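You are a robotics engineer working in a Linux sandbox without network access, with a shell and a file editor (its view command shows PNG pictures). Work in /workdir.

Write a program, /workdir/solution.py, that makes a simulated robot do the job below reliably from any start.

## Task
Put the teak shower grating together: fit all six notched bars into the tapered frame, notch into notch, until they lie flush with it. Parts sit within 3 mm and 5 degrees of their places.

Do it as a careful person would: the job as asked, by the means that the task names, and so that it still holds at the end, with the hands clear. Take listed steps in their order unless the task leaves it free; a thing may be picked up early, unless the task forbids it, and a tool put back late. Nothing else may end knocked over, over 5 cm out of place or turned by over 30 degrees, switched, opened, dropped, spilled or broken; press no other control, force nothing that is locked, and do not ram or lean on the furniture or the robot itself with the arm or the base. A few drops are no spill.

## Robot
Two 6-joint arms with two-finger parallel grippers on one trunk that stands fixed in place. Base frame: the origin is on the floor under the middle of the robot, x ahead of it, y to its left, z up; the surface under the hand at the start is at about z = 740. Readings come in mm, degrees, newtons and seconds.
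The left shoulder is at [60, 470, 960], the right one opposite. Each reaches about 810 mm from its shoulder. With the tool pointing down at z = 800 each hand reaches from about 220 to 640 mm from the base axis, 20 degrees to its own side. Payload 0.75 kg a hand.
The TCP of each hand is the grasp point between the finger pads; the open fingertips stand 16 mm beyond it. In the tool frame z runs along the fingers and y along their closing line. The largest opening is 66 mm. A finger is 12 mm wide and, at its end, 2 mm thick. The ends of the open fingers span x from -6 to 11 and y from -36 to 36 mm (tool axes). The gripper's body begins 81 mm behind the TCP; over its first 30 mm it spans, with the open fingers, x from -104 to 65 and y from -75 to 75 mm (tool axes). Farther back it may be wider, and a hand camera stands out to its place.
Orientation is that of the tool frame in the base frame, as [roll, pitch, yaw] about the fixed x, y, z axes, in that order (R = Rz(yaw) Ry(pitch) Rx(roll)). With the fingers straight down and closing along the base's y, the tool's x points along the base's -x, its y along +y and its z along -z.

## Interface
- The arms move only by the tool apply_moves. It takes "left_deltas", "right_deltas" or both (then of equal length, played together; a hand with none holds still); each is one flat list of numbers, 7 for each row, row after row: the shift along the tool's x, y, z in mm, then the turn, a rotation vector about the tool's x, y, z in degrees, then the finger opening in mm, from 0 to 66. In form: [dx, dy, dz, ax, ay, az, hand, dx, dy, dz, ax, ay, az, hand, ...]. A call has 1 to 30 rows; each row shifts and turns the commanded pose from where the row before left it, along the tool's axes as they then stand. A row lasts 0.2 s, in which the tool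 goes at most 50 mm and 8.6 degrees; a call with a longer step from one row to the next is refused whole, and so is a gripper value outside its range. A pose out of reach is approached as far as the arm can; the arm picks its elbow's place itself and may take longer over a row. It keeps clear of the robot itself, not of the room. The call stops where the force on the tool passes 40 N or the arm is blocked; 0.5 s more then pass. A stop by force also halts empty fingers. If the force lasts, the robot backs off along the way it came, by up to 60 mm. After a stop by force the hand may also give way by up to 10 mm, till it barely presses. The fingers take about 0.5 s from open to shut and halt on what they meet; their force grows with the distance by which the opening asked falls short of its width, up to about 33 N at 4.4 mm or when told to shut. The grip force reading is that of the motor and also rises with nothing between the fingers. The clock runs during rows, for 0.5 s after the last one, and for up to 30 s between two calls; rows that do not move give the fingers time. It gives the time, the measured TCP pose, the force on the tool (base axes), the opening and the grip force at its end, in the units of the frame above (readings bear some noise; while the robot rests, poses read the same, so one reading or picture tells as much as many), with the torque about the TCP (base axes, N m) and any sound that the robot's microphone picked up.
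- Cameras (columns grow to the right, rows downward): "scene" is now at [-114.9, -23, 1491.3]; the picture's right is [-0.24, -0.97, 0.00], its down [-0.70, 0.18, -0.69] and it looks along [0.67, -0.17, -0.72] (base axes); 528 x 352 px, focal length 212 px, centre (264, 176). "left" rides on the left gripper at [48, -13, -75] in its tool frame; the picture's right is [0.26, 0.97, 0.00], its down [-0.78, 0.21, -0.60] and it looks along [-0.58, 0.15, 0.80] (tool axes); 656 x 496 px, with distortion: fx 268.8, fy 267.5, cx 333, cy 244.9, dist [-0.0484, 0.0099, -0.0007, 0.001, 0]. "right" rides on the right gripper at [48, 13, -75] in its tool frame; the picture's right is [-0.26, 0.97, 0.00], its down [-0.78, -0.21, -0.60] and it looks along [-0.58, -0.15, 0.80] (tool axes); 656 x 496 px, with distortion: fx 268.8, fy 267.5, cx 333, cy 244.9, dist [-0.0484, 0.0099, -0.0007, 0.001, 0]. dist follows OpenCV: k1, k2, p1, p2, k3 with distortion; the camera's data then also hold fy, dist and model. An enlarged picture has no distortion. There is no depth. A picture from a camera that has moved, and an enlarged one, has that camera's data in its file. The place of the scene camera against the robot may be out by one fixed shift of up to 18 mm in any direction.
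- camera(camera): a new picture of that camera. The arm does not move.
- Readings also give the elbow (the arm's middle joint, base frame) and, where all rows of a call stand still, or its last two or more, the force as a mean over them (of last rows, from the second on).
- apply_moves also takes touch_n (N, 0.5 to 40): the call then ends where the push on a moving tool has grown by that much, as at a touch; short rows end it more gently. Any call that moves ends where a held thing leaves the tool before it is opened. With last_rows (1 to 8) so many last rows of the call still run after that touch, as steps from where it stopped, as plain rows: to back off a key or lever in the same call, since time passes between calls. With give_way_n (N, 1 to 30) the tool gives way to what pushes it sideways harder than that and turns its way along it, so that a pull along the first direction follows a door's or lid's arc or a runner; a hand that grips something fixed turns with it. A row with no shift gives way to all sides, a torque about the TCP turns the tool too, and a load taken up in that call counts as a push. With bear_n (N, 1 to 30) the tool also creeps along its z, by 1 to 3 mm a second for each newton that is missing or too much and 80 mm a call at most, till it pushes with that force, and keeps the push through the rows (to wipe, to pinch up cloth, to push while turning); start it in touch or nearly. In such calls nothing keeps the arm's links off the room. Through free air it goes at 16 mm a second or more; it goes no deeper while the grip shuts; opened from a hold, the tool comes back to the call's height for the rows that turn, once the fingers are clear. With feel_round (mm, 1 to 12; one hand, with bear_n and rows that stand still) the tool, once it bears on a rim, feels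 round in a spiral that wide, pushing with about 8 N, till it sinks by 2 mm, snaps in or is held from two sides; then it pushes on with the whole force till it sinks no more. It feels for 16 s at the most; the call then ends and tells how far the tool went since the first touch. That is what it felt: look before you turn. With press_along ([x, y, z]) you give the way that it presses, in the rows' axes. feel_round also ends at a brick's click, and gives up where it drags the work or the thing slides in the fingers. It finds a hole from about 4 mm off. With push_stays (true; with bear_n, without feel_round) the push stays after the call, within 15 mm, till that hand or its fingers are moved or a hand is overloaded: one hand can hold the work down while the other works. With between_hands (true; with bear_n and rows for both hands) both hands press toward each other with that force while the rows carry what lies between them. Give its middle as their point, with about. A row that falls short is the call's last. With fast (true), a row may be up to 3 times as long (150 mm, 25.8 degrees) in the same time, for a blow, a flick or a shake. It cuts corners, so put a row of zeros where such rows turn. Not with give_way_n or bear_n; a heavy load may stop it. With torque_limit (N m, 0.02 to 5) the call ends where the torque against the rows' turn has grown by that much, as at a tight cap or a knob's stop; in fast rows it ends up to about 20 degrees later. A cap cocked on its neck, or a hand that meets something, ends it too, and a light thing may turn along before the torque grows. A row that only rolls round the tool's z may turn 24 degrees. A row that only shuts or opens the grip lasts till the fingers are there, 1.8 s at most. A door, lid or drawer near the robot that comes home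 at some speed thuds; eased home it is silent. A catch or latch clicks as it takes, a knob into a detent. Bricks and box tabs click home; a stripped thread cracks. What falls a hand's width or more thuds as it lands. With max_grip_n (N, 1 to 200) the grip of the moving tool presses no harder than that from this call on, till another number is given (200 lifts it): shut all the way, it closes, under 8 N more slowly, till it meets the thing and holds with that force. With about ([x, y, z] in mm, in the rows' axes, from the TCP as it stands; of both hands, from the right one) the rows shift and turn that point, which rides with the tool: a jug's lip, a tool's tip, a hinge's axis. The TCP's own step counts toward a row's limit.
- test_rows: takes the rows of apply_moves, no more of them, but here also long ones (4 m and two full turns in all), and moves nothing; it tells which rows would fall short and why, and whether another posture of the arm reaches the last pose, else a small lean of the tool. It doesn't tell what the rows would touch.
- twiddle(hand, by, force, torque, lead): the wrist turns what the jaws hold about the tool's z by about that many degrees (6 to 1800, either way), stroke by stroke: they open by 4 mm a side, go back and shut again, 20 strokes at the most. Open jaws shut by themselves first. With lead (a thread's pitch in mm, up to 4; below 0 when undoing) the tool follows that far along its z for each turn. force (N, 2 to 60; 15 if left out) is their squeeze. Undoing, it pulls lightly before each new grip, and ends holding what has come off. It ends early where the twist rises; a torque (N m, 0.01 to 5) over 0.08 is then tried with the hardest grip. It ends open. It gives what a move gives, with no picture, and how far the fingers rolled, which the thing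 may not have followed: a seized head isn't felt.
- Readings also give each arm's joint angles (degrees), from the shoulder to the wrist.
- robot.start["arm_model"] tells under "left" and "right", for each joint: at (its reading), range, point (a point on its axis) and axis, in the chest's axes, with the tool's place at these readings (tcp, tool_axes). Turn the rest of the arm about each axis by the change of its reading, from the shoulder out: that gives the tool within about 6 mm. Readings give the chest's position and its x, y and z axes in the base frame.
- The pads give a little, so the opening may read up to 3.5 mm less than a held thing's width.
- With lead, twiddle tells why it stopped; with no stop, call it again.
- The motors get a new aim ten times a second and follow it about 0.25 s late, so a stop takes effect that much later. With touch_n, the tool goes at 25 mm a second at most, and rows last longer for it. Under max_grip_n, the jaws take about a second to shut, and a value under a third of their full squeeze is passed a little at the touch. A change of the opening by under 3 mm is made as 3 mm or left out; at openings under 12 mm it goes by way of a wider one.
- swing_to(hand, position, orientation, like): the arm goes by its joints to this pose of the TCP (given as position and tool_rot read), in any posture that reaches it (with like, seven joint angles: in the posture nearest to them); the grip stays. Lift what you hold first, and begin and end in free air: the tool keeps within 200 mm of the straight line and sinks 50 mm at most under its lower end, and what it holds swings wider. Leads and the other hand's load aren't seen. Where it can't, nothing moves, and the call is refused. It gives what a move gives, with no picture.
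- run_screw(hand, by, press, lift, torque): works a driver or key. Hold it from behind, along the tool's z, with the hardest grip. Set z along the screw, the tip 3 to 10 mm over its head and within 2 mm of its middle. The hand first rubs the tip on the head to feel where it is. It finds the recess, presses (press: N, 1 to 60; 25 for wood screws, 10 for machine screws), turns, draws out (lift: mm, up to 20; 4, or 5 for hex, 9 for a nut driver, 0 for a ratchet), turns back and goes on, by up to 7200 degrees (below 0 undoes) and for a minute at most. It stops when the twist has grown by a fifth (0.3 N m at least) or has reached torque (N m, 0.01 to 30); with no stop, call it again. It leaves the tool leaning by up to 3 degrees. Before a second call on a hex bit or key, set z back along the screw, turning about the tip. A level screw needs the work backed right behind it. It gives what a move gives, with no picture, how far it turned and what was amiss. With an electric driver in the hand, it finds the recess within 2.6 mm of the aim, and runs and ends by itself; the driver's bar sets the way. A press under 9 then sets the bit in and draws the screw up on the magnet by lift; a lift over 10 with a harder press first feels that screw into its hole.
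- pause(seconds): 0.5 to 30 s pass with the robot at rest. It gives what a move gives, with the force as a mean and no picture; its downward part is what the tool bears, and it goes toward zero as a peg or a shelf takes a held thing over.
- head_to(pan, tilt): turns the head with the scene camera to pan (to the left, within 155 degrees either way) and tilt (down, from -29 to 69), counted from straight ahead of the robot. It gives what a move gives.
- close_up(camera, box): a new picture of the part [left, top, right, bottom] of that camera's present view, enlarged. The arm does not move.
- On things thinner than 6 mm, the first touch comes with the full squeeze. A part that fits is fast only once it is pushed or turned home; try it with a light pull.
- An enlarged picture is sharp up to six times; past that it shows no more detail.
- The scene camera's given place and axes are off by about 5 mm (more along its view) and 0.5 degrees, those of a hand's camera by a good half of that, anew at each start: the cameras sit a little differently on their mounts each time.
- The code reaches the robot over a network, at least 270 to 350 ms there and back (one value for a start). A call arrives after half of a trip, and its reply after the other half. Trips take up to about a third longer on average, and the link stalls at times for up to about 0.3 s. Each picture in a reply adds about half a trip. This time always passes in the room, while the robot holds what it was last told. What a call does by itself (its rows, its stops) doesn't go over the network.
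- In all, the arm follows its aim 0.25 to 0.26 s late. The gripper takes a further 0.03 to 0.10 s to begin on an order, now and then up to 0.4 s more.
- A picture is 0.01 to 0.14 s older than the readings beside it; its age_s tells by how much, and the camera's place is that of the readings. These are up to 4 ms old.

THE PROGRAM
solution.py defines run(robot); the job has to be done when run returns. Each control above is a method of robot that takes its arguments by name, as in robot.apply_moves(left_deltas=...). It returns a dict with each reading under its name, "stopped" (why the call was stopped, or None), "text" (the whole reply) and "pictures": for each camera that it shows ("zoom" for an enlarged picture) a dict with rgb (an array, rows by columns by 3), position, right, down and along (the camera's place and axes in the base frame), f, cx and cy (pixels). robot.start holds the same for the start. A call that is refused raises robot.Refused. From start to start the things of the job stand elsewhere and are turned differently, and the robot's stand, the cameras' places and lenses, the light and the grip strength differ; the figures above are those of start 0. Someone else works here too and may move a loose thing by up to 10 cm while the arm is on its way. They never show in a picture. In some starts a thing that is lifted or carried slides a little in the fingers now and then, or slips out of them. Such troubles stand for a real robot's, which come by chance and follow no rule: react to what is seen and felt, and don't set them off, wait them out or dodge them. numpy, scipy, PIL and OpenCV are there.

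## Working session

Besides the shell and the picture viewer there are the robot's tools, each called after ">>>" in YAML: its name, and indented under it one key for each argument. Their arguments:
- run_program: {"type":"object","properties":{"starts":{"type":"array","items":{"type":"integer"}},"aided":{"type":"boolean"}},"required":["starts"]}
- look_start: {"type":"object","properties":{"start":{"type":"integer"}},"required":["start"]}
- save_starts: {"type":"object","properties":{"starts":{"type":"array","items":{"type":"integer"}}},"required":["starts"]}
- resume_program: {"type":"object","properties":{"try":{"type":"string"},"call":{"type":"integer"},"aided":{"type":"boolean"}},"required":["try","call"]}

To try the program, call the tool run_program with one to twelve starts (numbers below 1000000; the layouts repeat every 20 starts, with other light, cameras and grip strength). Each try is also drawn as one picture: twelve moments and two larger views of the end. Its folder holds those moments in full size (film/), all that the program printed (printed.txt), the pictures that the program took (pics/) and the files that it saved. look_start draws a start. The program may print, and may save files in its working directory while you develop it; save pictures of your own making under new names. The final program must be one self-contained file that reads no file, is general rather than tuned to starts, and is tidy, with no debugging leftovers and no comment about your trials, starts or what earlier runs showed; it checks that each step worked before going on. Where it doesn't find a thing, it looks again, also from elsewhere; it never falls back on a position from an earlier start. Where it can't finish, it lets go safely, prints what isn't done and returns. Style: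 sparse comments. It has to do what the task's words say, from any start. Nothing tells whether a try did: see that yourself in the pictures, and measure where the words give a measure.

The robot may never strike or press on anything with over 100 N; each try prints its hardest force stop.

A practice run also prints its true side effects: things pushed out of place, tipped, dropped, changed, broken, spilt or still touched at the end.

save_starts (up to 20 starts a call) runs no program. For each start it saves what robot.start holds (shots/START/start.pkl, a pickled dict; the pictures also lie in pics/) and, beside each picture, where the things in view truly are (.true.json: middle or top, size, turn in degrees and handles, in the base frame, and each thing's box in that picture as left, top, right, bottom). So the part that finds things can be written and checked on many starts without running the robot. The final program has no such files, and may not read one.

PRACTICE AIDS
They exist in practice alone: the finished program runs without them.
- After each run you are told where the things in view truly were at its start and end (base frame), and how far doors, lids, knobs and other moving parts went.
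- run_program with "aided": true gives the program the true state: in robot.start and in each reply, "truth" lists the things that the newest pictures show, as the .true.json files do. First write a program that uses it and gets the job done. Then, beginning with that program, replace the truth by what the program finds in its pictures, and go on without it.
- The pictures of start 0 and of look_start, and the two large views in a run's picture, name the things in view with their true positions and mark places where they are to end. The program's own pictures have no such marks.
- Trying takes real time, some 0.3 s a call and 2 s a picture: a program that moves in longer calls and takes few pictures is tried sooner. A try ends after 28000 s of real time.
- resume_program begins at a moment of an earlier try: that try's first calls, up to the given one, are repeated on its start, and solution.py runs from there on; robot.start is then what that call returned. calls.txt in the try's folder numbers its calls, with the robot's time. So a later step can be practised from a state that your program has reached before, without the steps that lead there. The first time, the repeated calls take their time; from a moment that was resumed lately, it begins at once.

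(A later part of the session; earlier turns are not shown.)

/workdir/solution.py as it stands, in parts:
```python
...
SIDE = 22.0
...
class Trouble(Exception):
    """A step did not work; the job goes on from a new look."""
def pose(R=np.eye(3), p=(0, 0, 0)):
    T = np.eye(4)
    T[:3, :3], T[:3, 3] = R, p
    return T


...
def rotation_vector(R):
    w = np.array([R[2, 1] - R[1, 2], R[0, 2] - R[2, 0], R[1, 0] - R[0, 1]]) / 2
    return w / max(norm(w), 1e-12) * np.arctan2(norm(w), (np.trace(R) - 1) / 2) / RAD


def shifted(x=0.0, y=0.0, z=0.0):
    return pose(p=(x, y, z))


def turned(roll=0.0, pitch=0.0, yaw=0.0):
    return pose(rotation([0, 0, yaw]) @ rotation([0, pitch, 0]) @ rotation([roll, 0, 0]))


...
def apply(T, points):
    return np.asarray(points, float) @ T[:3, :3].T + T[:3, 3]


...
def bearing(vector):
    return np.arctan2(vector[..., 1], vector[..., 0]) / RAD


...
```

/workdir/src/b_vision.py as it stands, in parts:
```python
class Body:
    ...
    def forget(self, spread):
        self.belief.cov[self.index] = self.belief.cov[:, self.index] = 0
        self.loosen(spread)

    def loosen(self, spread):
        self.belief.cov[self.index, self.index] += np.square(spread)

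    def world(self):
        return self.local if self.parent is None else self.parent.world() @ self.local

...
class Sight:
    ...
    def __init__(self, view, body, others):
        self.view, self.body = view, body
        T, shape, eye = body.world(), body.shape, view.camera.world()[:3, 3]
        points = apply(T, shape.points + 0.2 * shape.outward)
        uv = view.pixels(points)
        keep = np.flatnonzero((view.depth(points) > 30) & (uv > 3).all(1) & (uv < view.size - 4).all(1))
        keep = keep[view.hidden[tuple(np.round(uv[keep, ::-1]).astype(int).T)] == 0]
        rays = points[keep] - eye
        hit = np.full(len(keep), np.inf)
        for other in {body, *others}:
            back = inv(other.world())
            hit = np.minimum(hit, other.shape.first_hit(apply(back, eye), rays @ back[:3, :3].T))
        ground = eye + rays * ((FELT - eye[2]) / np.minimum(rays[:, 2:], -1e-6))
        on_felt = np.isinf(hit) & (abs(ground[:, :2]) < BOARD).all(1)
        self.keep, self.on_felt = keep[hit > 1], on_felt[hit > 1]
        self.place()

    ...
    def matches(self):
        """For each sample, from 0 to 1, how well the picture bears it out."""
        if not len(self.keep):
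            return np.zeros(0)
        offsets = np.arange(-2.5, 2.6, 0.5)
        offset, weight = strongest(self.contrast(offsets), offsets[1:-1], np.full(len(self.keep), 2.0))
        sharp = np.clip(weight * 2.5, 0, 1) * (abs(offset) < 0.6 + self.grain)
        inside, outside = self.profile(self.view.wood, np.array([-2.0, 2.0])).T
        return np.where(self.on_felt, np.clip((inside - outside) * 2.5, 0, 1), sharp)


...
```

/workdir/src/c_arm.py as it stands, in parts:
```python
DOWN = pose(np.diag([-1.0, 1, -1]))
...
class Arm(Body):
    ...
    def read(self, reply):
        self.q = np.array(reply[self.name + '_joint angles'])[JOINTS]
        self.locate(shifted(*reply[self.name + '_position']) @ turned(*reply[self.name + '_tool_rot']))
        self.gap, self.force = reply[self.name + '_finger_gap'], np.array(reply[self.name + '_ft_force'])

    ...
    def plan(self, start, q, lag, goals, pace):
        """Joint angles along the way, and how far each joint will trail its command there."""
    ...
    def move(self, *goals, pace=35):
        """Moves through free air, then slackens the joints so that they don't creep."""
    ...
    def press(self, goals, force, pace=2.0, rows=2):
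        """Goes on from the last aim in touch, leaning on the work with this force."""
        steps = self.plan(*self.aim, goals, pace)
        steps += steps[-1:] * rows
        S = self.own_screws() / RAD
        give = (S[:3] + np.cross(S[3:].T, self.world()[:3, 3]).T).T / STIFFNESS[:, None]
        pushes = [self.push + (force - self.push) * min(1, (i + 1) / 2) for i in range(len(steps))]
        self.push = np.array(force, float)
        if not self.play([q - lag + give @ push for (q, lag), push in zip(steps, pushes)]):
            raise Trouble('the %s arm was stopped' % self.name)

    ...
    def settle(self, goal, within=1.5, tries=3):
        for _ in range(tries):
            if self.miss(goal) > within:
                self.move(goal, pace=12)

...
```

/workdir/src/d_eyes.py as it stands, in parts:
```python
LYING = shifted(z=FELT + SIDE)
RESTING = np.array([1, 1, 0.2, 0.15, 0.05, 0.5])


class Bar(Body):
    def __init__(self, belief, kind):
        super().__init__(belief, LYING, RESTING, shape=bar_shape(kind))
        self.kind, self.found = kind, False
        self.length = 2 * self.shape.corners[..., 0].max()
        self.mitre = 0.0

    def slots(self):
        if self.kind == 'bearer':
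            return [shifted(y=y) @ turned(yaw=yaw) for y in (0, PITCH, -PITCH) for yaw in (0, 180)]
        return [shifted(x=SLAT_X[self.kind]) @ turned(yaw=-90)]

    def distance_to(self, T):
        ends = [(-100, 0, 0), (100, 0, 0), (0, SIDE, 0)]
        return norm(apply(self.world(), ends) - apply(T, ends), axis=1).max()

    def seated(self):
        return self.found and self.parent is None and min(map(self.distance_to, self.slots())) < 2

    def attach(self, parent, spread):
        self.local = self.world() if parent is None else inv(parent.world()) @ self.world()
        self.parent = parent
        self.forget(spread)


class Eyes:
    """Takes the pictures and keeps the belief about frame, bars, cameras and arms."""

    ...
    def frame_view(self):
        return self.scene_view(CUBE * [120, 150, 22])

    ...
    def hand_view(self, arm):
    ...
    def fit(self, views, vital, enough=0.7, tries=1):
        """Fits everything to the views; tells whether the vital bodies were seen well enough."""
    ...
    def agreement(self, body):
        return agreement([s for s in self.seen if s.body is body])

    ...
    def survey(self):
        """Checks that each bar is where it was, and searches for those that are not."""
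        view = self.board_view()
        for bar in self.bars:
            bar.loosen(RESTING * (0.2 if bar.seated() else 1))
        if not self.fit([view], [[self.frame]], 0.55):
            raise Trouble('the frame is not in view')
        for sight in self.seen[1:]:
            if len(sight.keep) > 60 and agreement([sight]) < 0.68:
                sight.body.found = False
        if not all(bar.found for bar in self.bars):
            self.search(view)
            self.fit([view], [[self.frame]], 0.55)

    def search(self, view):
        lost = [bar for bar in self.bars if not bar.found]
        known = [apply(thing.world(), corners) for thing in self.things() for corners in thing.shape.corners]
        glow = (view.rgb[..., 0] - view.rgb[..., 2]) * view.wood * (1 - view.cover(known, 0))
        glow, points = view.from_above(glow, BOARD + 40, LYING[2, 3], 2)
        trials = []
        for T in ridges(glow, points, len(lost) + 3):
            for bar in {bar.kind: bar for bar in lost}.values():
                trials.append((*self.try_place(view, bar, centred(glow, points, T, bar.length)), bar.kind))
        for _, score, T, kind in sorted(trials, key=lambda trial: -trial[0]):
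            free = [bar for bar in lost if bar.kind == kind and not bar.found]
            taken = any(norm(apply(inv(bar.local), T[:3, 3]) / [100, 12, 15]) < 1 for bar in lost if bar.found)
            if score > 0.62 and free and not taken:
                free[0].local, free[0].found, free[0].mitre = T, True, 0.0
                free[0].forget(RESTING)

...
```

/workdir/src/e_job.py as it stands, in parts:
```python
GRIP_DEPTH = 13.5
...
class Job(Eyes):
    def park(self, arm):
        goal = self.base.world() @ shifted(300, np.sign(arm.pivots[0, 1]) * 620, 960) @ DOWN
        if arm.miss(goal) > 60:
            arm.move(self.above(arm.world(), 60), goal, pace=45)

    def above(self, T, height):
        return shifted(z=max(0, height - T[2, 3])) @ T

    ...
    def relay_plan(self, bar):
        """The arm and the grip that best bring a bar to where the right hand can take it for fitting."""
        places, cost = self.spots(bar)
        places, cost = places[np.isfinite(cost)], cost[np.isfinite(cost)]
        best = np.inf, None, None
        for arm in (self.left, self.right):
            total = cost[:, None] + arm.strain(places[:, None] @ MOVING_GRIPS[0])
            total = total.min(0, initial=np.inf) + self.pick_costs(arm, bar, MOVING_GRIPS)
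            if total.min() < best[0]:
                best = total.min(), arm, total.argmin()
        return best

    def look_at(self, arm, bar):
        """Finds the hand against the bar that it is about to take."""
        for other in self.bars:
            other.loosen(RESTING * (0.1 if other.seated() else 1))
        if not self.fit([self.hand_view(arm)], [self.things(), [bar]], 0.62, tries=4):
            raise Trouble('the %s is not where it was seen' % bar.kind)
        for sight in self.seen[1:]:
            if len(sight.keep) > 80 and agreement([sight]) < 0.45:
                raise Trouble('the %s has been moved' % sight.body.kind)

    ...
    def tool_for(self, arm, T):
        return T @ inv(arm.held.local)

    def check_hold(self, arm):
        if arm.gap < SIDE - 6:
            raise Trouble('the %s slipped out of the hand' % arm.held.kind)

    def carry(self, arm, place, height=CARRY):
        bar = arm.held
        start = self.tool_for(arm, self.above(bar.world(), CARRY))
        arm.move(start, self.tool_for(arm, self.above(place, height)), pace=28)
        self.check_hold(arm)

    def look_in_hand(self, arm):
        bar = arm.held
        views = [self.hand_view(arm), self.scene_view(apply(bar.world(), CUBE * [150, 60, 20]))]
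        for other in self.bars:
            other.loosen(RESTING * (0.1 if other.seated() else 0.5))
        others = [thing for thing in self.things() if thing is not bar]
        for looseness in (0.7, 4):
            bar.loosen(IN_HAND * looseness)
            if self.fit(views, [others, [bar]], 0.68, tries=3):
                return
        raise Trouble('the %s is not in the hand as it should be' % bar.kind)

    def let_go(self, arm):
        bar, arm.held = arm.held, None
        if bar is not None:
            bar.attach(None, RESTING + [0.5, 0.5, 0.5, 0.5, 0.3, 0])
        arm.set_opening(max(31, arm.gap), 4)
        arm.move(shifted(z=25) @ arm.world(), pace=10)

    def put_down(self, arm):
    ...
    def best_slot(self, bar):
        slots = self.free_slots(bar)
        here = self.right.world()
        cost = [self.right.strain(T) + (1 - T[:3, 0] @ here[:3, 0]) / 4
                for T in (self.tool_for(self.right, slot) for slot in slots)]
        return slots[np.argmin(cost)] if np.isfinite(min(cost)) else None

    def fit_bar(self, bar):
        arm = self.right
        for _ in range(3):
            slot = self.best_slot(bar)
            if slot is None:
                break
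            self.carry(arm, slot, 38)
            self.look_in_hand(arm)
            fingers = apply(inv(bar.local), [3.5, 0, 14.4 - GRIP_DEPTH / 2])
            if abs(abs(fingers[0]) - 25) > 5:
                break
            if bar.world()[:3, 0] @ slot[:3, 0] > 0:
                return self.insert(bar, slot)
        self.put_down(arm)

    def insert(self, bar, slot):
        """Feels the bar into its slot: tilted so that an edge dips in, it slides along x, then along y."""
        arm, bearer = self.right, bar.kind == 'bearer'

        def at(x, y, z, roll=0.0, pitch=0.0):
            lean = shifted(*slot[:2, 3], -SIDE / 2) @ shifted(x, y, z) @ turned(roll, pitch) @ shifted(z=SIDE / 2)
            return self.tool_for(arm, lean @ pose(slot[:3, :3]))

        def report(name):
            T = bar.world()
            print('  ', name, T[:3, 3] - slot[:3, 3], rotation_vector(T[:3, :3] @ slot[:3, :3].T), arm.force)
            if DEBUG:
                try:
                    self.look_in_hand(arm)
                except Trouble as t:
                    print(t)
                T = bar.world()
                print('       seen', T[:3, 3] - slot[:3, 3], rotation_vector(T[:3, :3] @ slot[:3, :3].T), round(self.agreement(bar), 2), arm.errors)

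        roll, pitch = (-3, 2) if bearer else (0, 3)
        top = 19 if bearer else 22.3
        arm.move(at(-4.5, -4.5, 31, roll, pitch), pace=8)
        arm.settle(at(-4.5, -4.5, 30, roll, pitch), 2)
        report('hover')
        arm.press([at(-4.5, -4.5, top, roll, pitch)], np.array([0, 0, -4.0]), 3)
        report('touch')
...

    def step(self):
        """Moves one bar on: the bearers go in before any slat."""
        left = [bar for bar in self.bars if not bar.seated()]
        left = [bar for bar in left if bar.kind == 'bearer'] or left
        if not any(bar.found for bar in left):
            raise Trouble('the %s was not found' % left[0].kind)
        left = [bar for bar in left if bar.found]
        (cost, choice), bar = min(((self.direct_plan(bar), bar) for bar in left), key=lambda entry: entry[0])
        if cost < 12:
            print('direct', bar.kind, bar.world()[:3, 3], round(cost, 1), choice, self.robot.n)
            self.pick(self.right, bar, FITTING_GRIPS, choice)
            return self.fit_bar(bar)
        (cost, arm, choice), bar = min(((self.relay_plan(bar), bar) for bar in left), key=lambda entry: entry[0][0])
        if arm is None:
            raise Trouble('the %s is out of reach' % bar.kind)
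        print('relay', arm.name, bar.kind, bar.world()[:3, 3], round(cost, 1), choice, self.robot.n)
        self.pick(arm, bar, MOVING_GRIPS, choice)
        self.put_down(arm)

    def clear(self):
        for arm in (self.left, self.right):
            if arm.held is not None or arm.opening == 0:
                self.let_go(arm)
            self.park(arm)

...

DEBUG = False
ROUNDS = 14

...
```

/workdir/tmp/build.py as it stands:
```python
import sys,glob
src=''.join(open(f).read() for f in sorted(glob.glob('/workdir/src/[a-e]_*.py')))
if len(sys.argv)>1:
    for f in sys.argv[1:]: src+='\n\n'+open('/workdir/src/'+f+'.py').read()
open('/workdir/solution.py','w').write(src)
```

View /workdir/tmp/m.png

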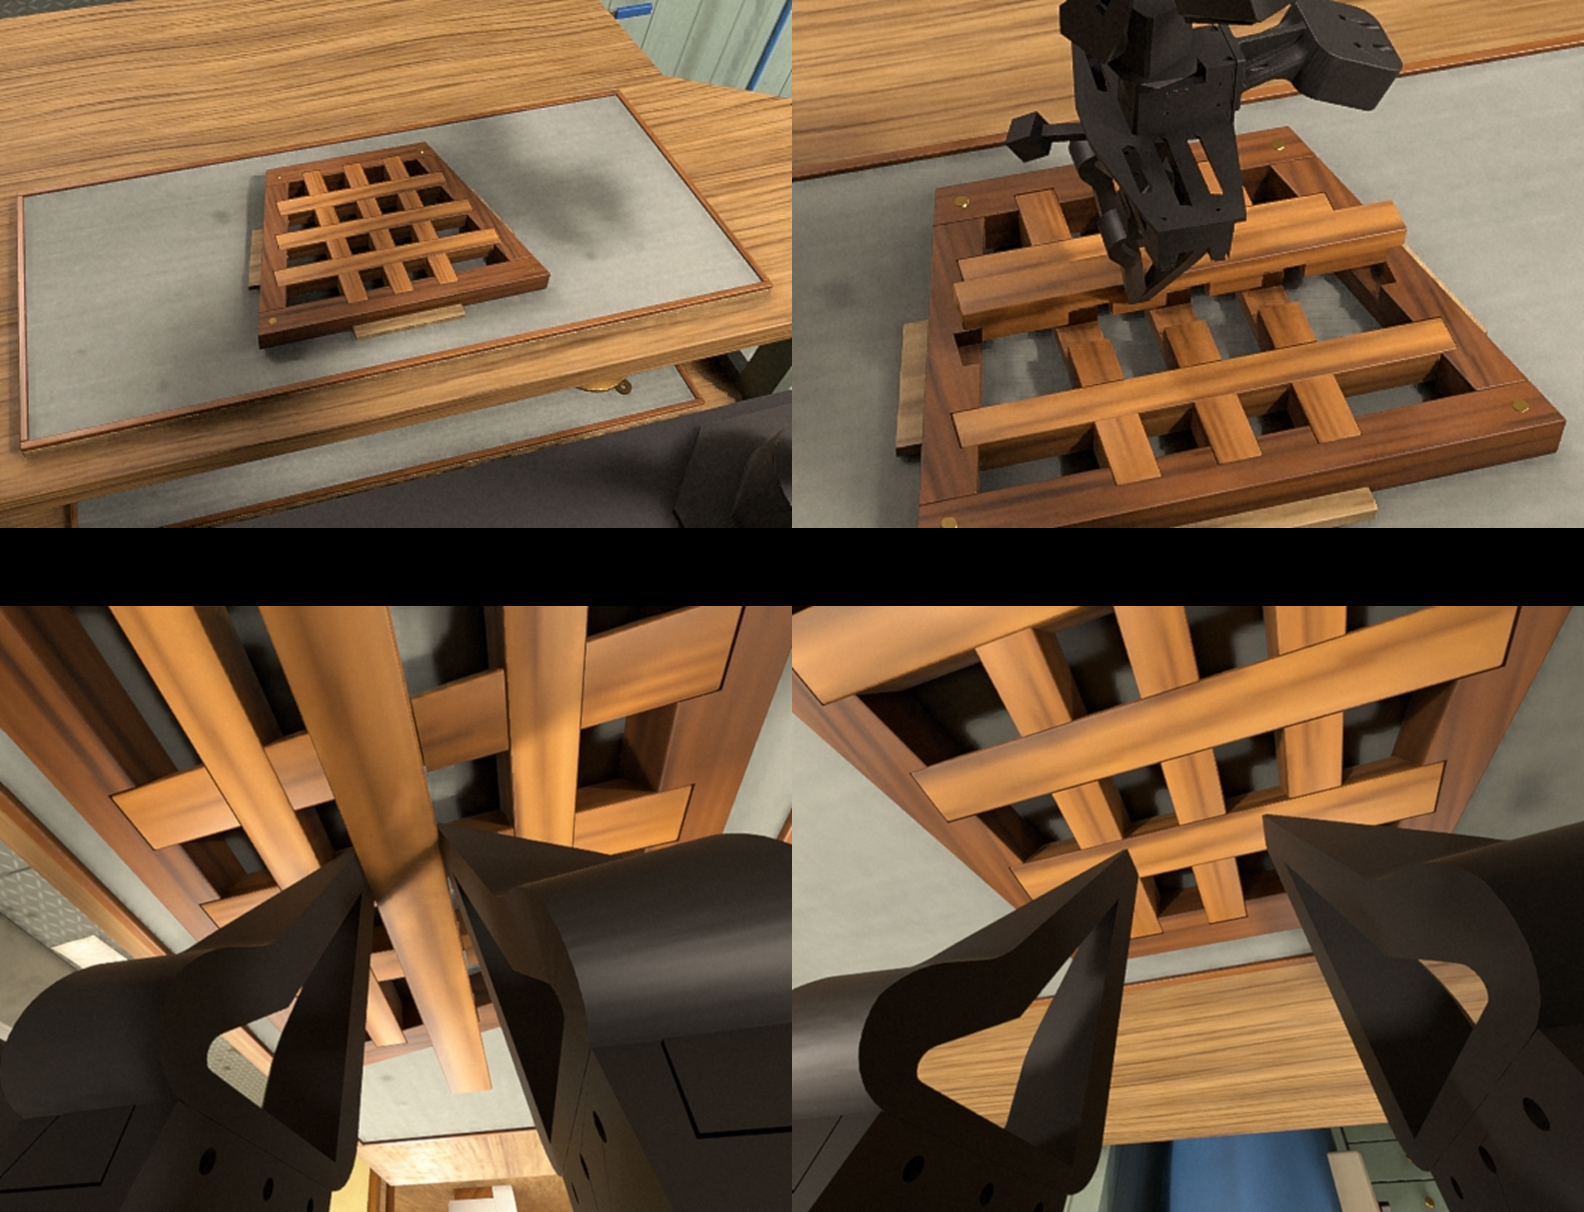

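```bash
cd /workdir && cp -r src tmp/src_v1 && python3 - <<'E'
import re
def sub(path, old, new, count=1):
    s=open(path).read()
    assert old in s, (path, old)
    open(path,'w').write(s.replace(old,new,count))
v='src/b_vision.py'
sub(v,"""        self.keep, self.on_felt = keep[hit > 1], on_felt[hit > 1]
""","""        in_frame = (abs(ground[:, :2]) < [100, 130]).all(1)
        self.keep, self.on_felt, self.in_frame = keep[hit > 1], on_felt[hit > 1], in_frame[hit > 1]
""")
sub(v,"""        return np.where(self.on_felt, np.clip((inside - outside) * 2.5, 0, 1), sharp)
""","""        step = np.clip((inside - outside) * 2.5, 0, 1)
        return np.maximum(step * self.on_felt, sharp * (self.in_frame | ~self.on_felt))
""")
e='src/d_eyes.py'
sub(e,"""RESTING = np.array([1, 1, 0.2, 0.15, 0.05, 0.5])
""","""RESTING = np.array([1, 1, 0.2, 0.15, 0.05, 0.5])
SEATED = np.array([0.2, 0.2, 0.1, 0.1, 0.03, 0.06])
UNSETTLED = np.array([1.5, 1, 1.5, 1.5, 0.8, 0.5])
""")
sub(e,"""        self.kind, self.found = kind, False
""","""        self.kind, self.found, self.seated = kind, False, False
""")
sub(e,"""    def distance_to(self, T):
        ends = [(-100, 0, 0), (100, 0, 0), (0, SIDE, 0)]
        return norm(apply(self.world(), ends) - apply(T, ends), axis=1).max()

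    def seated(self):
        return self.found and self.parent is None and min(map(self.distance_to, self.slots())) < 2
""","""    def distance_to(self, T):
        ends = [(-100, 0, 0), (100, 0, 0), (0, SIDE / 2, 0), (0, -SIDE / 2, 0)]
        return norm(apply(self.world(), ends) - apply(T, ends), axis=1).max()

    def stir(self):
        if self.parent is None and not self.seated:
            self.loosen([0.8, 0.8, 0, 0, 0, 0.4])

    def check_seat(self):
        slot = min(self.slots(), key=self.distance_to)
        self.seated = self.found and self.distance_to(slot) < 2
        if self.seated:
            self.local = slot
            self.forget(SEATED)
""")
sub(e,"""            bar.loosen(RESTING * (0.2 if bar.seated() else 1))
""","""            bar.stir()
""")
sub(e,"""            if len(sight.keep) > 60 and agreement([sight]) < 0.68:
""","""            if not sight.body.seated and len(sight.keep) > 60 and agreement([sight]) < 0.68:
""")
sub(e,"""            if score > 0.62 and free and not taken:
""","""            if score > 0.62 and free and not taken and (abs(T[:2, 3]) > 120).any():
""")
j='src/e_job.py'
sub(j,"""            other.loosen(RESTING * (0.1 if other.seated() else 1))
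""","""            other.stir()
""")
sub(j,"""            other.loosen(RESTING * (0.1 if other.seated() else 0.5))
""","""            other.stir()
""")
s=open(j).read()
a=s.index("    def fit_bar(self, bar):"); b=s.index("    def step(self):")
s=s[:a]+'''    def fit_bar(self, bar):
        arm, attempts = self.right, 0
        for _ in range(6):
            slot = self.best_slot(bar)
            if slot is None or attempts == 4:
                break
            self.carry(arm, slot, 38)
            self.look_in_hand(arm)
            fingers = apply(inv(bar.local), [3.5, 0, 14.4 - GRIP_DEPTH / 2])
            print('   in hand', fingers, rotation_vector(bar.local[:3, :3] @ DOWN[:3, :3]), round(bar.mitre))
            if abs(abs(fingers[0]) - 25) > 5 and bar.kind != 'bearer':
                break
            if bar.world()[:3, 0] @ slot[:3, 0] > 0:
                attempts += 1
                if self.insert(bar, slot, 1 if attempts % 2 else -1):
                    self.let_go(arm)
                    return self.check_seats([bar])
        self.put_down(arm)

    def insert(self, bar, slot, way):
        """Feels the bar into its slot: tilted so that an edge dips in, it slides along x, then along y."""
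        arm, bearer = self.right, bar.kind == 'bearer'

        def at(x, y, z, roll=0.0, pitch=0.0):
            lean = shifted(x * way, y * way, z - SIDE / 2) @ turned(roll * way, pitch * way) @ shifted(z=SIDE / 2)
            return self.tool_for(arm, shifted(*slot[:3, 3]) @ lean @ pose(slot[:3, :3]))

        def slide(name, goals, force, pace):
            arm.press(goals, np.multiply(force, [way, way, 1]), pace)
            self.check_hold(arm)
            T = bar.world()
            print('  ', name, T[:3, 3] - slot[:3, 3], rotation_vector(T[:3, :3] @ slot[:3, :3].T), arm.force)
            return T[2, 3]

        roll, pitch, top = (-3, 2, 19) if bearer else (0, 3, 22.3)
        arm.move(at(-4.5, -4.5, 31, roll, pitch), pace=8)
        arm.settle(at(-4.5, -4.5, 30, roll, pitch), 2)
        slide('touch', [at(-4.5, -4.5, top, roll, pitch)], (0, 0, -4), 3)
        slide('sweep x', [at(1.5, -4.5, top, roll, pitch)], (4, 0, -5), 1.2)
        if slide('half', [at(1, -4.5, 11, roll)], (2, 0, -5), 2.5) > 15:
            slide('shake x', [at(x, -4.5, 11, roll) for x in (-1.5, 1)], (0, 0, -3), 1)
        slide('sweep y', [at(0, 2.5, 11, roll)], (0, 4, -5), 1)
        if slide('down', [at(0, 0.5, 0)], (0, 1, -6), 2.5) > 2:
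            slide('shake', [at(x, y, 0) for x, y in ((0, -2), (-2, 0), (0, 2), (2, 0), (0, 0))], (0, 0, -3), 1)
        height = slide('home', [], (0, 0, -11), 1)
        self.base.loosen([0.7, 0.7, 0, 0, 0, 0.05])
        slide('relax', [], (0, 0, -1), 1) if height < 3 else slide('relax', [bar.world() @ inv(bar.local)], (0, 0, 0), 3)
        self.look_in_hand(arm)
        T = bar.world()
        print('   seen', T[:3, 3] - slot[:3, 3], rotation_vector(T[:3, :3] @ slot[:3, :3].T), round(self.agreement(bar), 2), round(bar.distance_to(slot), 1))
        return bar.distance_to(slot) < 2.5

    def check_seats(self, bars):
        """Measures with the hand's and the scene camera whether these bars lie flush in their slots."""
        self.right.opening = 66.0
        self.right.move(self.above(self.right.world(), 55))
        for bar in bars:
            bar.forget(UNSETTLED)
        views = [self.hand_view(self.right), self.frame_view()]
        if not self.fit(views, [[self.frame]], 0.6, tries=3):
            raise Trouble('the frame is not in view')
        for bar in bars:
            slot = min(bar.slots(), key=bar.distance_to)
            T = bar.world()
            print('   seat', bar.kind, T[:3, 3] - slot[:3, 3], rotation_vector(T[:3, :3] @ slot[:3, :3].T), round(self.agreement(bar), 2), round(bar.distance_to(slot), 1))
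            bar.found = self.agreement(bar) > 0.6
            bar.check_seat()

'''+s[b:]
s=s.replace("bar.seated()","bar.seated")
s=s.replace("""                if all(bar.seated for bar in self.bars):
                    return True
""","""                if all(bar.seated for bar in self.bars):
                    self.right.move(shifted(z=80) @ DOWN, pace=45)
                    self.check_seats(self.bars)
                    if all(bar.seated for bar in self.bars):
                        self.clear()
                        return True
                    continue
""")
s=s.replace("""        for arm in (self.left, self.right):
            if arm.held is not None or arm.opening == 0:
                self.let_go(arm)
            self.park(arm)
""","""        for arm in (self.left, self.right):
            if arm.held is not None and arm.gap > SIDE - 6:
                try:
                    self.put_down(arm)
                except Trouble as trouble:
                    print('Again:', trouble)
            if arm.held is not None:
                print('   lost at', arm.held.world()[:3, 3], bearing(arm.held.world()[:3, 0]))
                arm.held.found = False
            if arm.opening == 0:
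                self.let_go(arm)
            self.park(arm)
""")
s=s.replace("DEBUG = False\nROUNDS = 14","ROUNDS = 18")
open(j,'w').write(s)
sub('src/c_arm.py',"""        steps = self.plan(*self.aim, goals, pace)
        steps += steps[-1:] * rows
""","""        steps = self.plan(*self.aim, goals, pace)
        steps += [self.aim[1:]] * (rows if goals else rows + 1)
""")
E
python3 tmp/build.py dev && python3 -c "import ast;ast.parse(open('/workdir/solution.py').read())"
```

```text
(no output)
```

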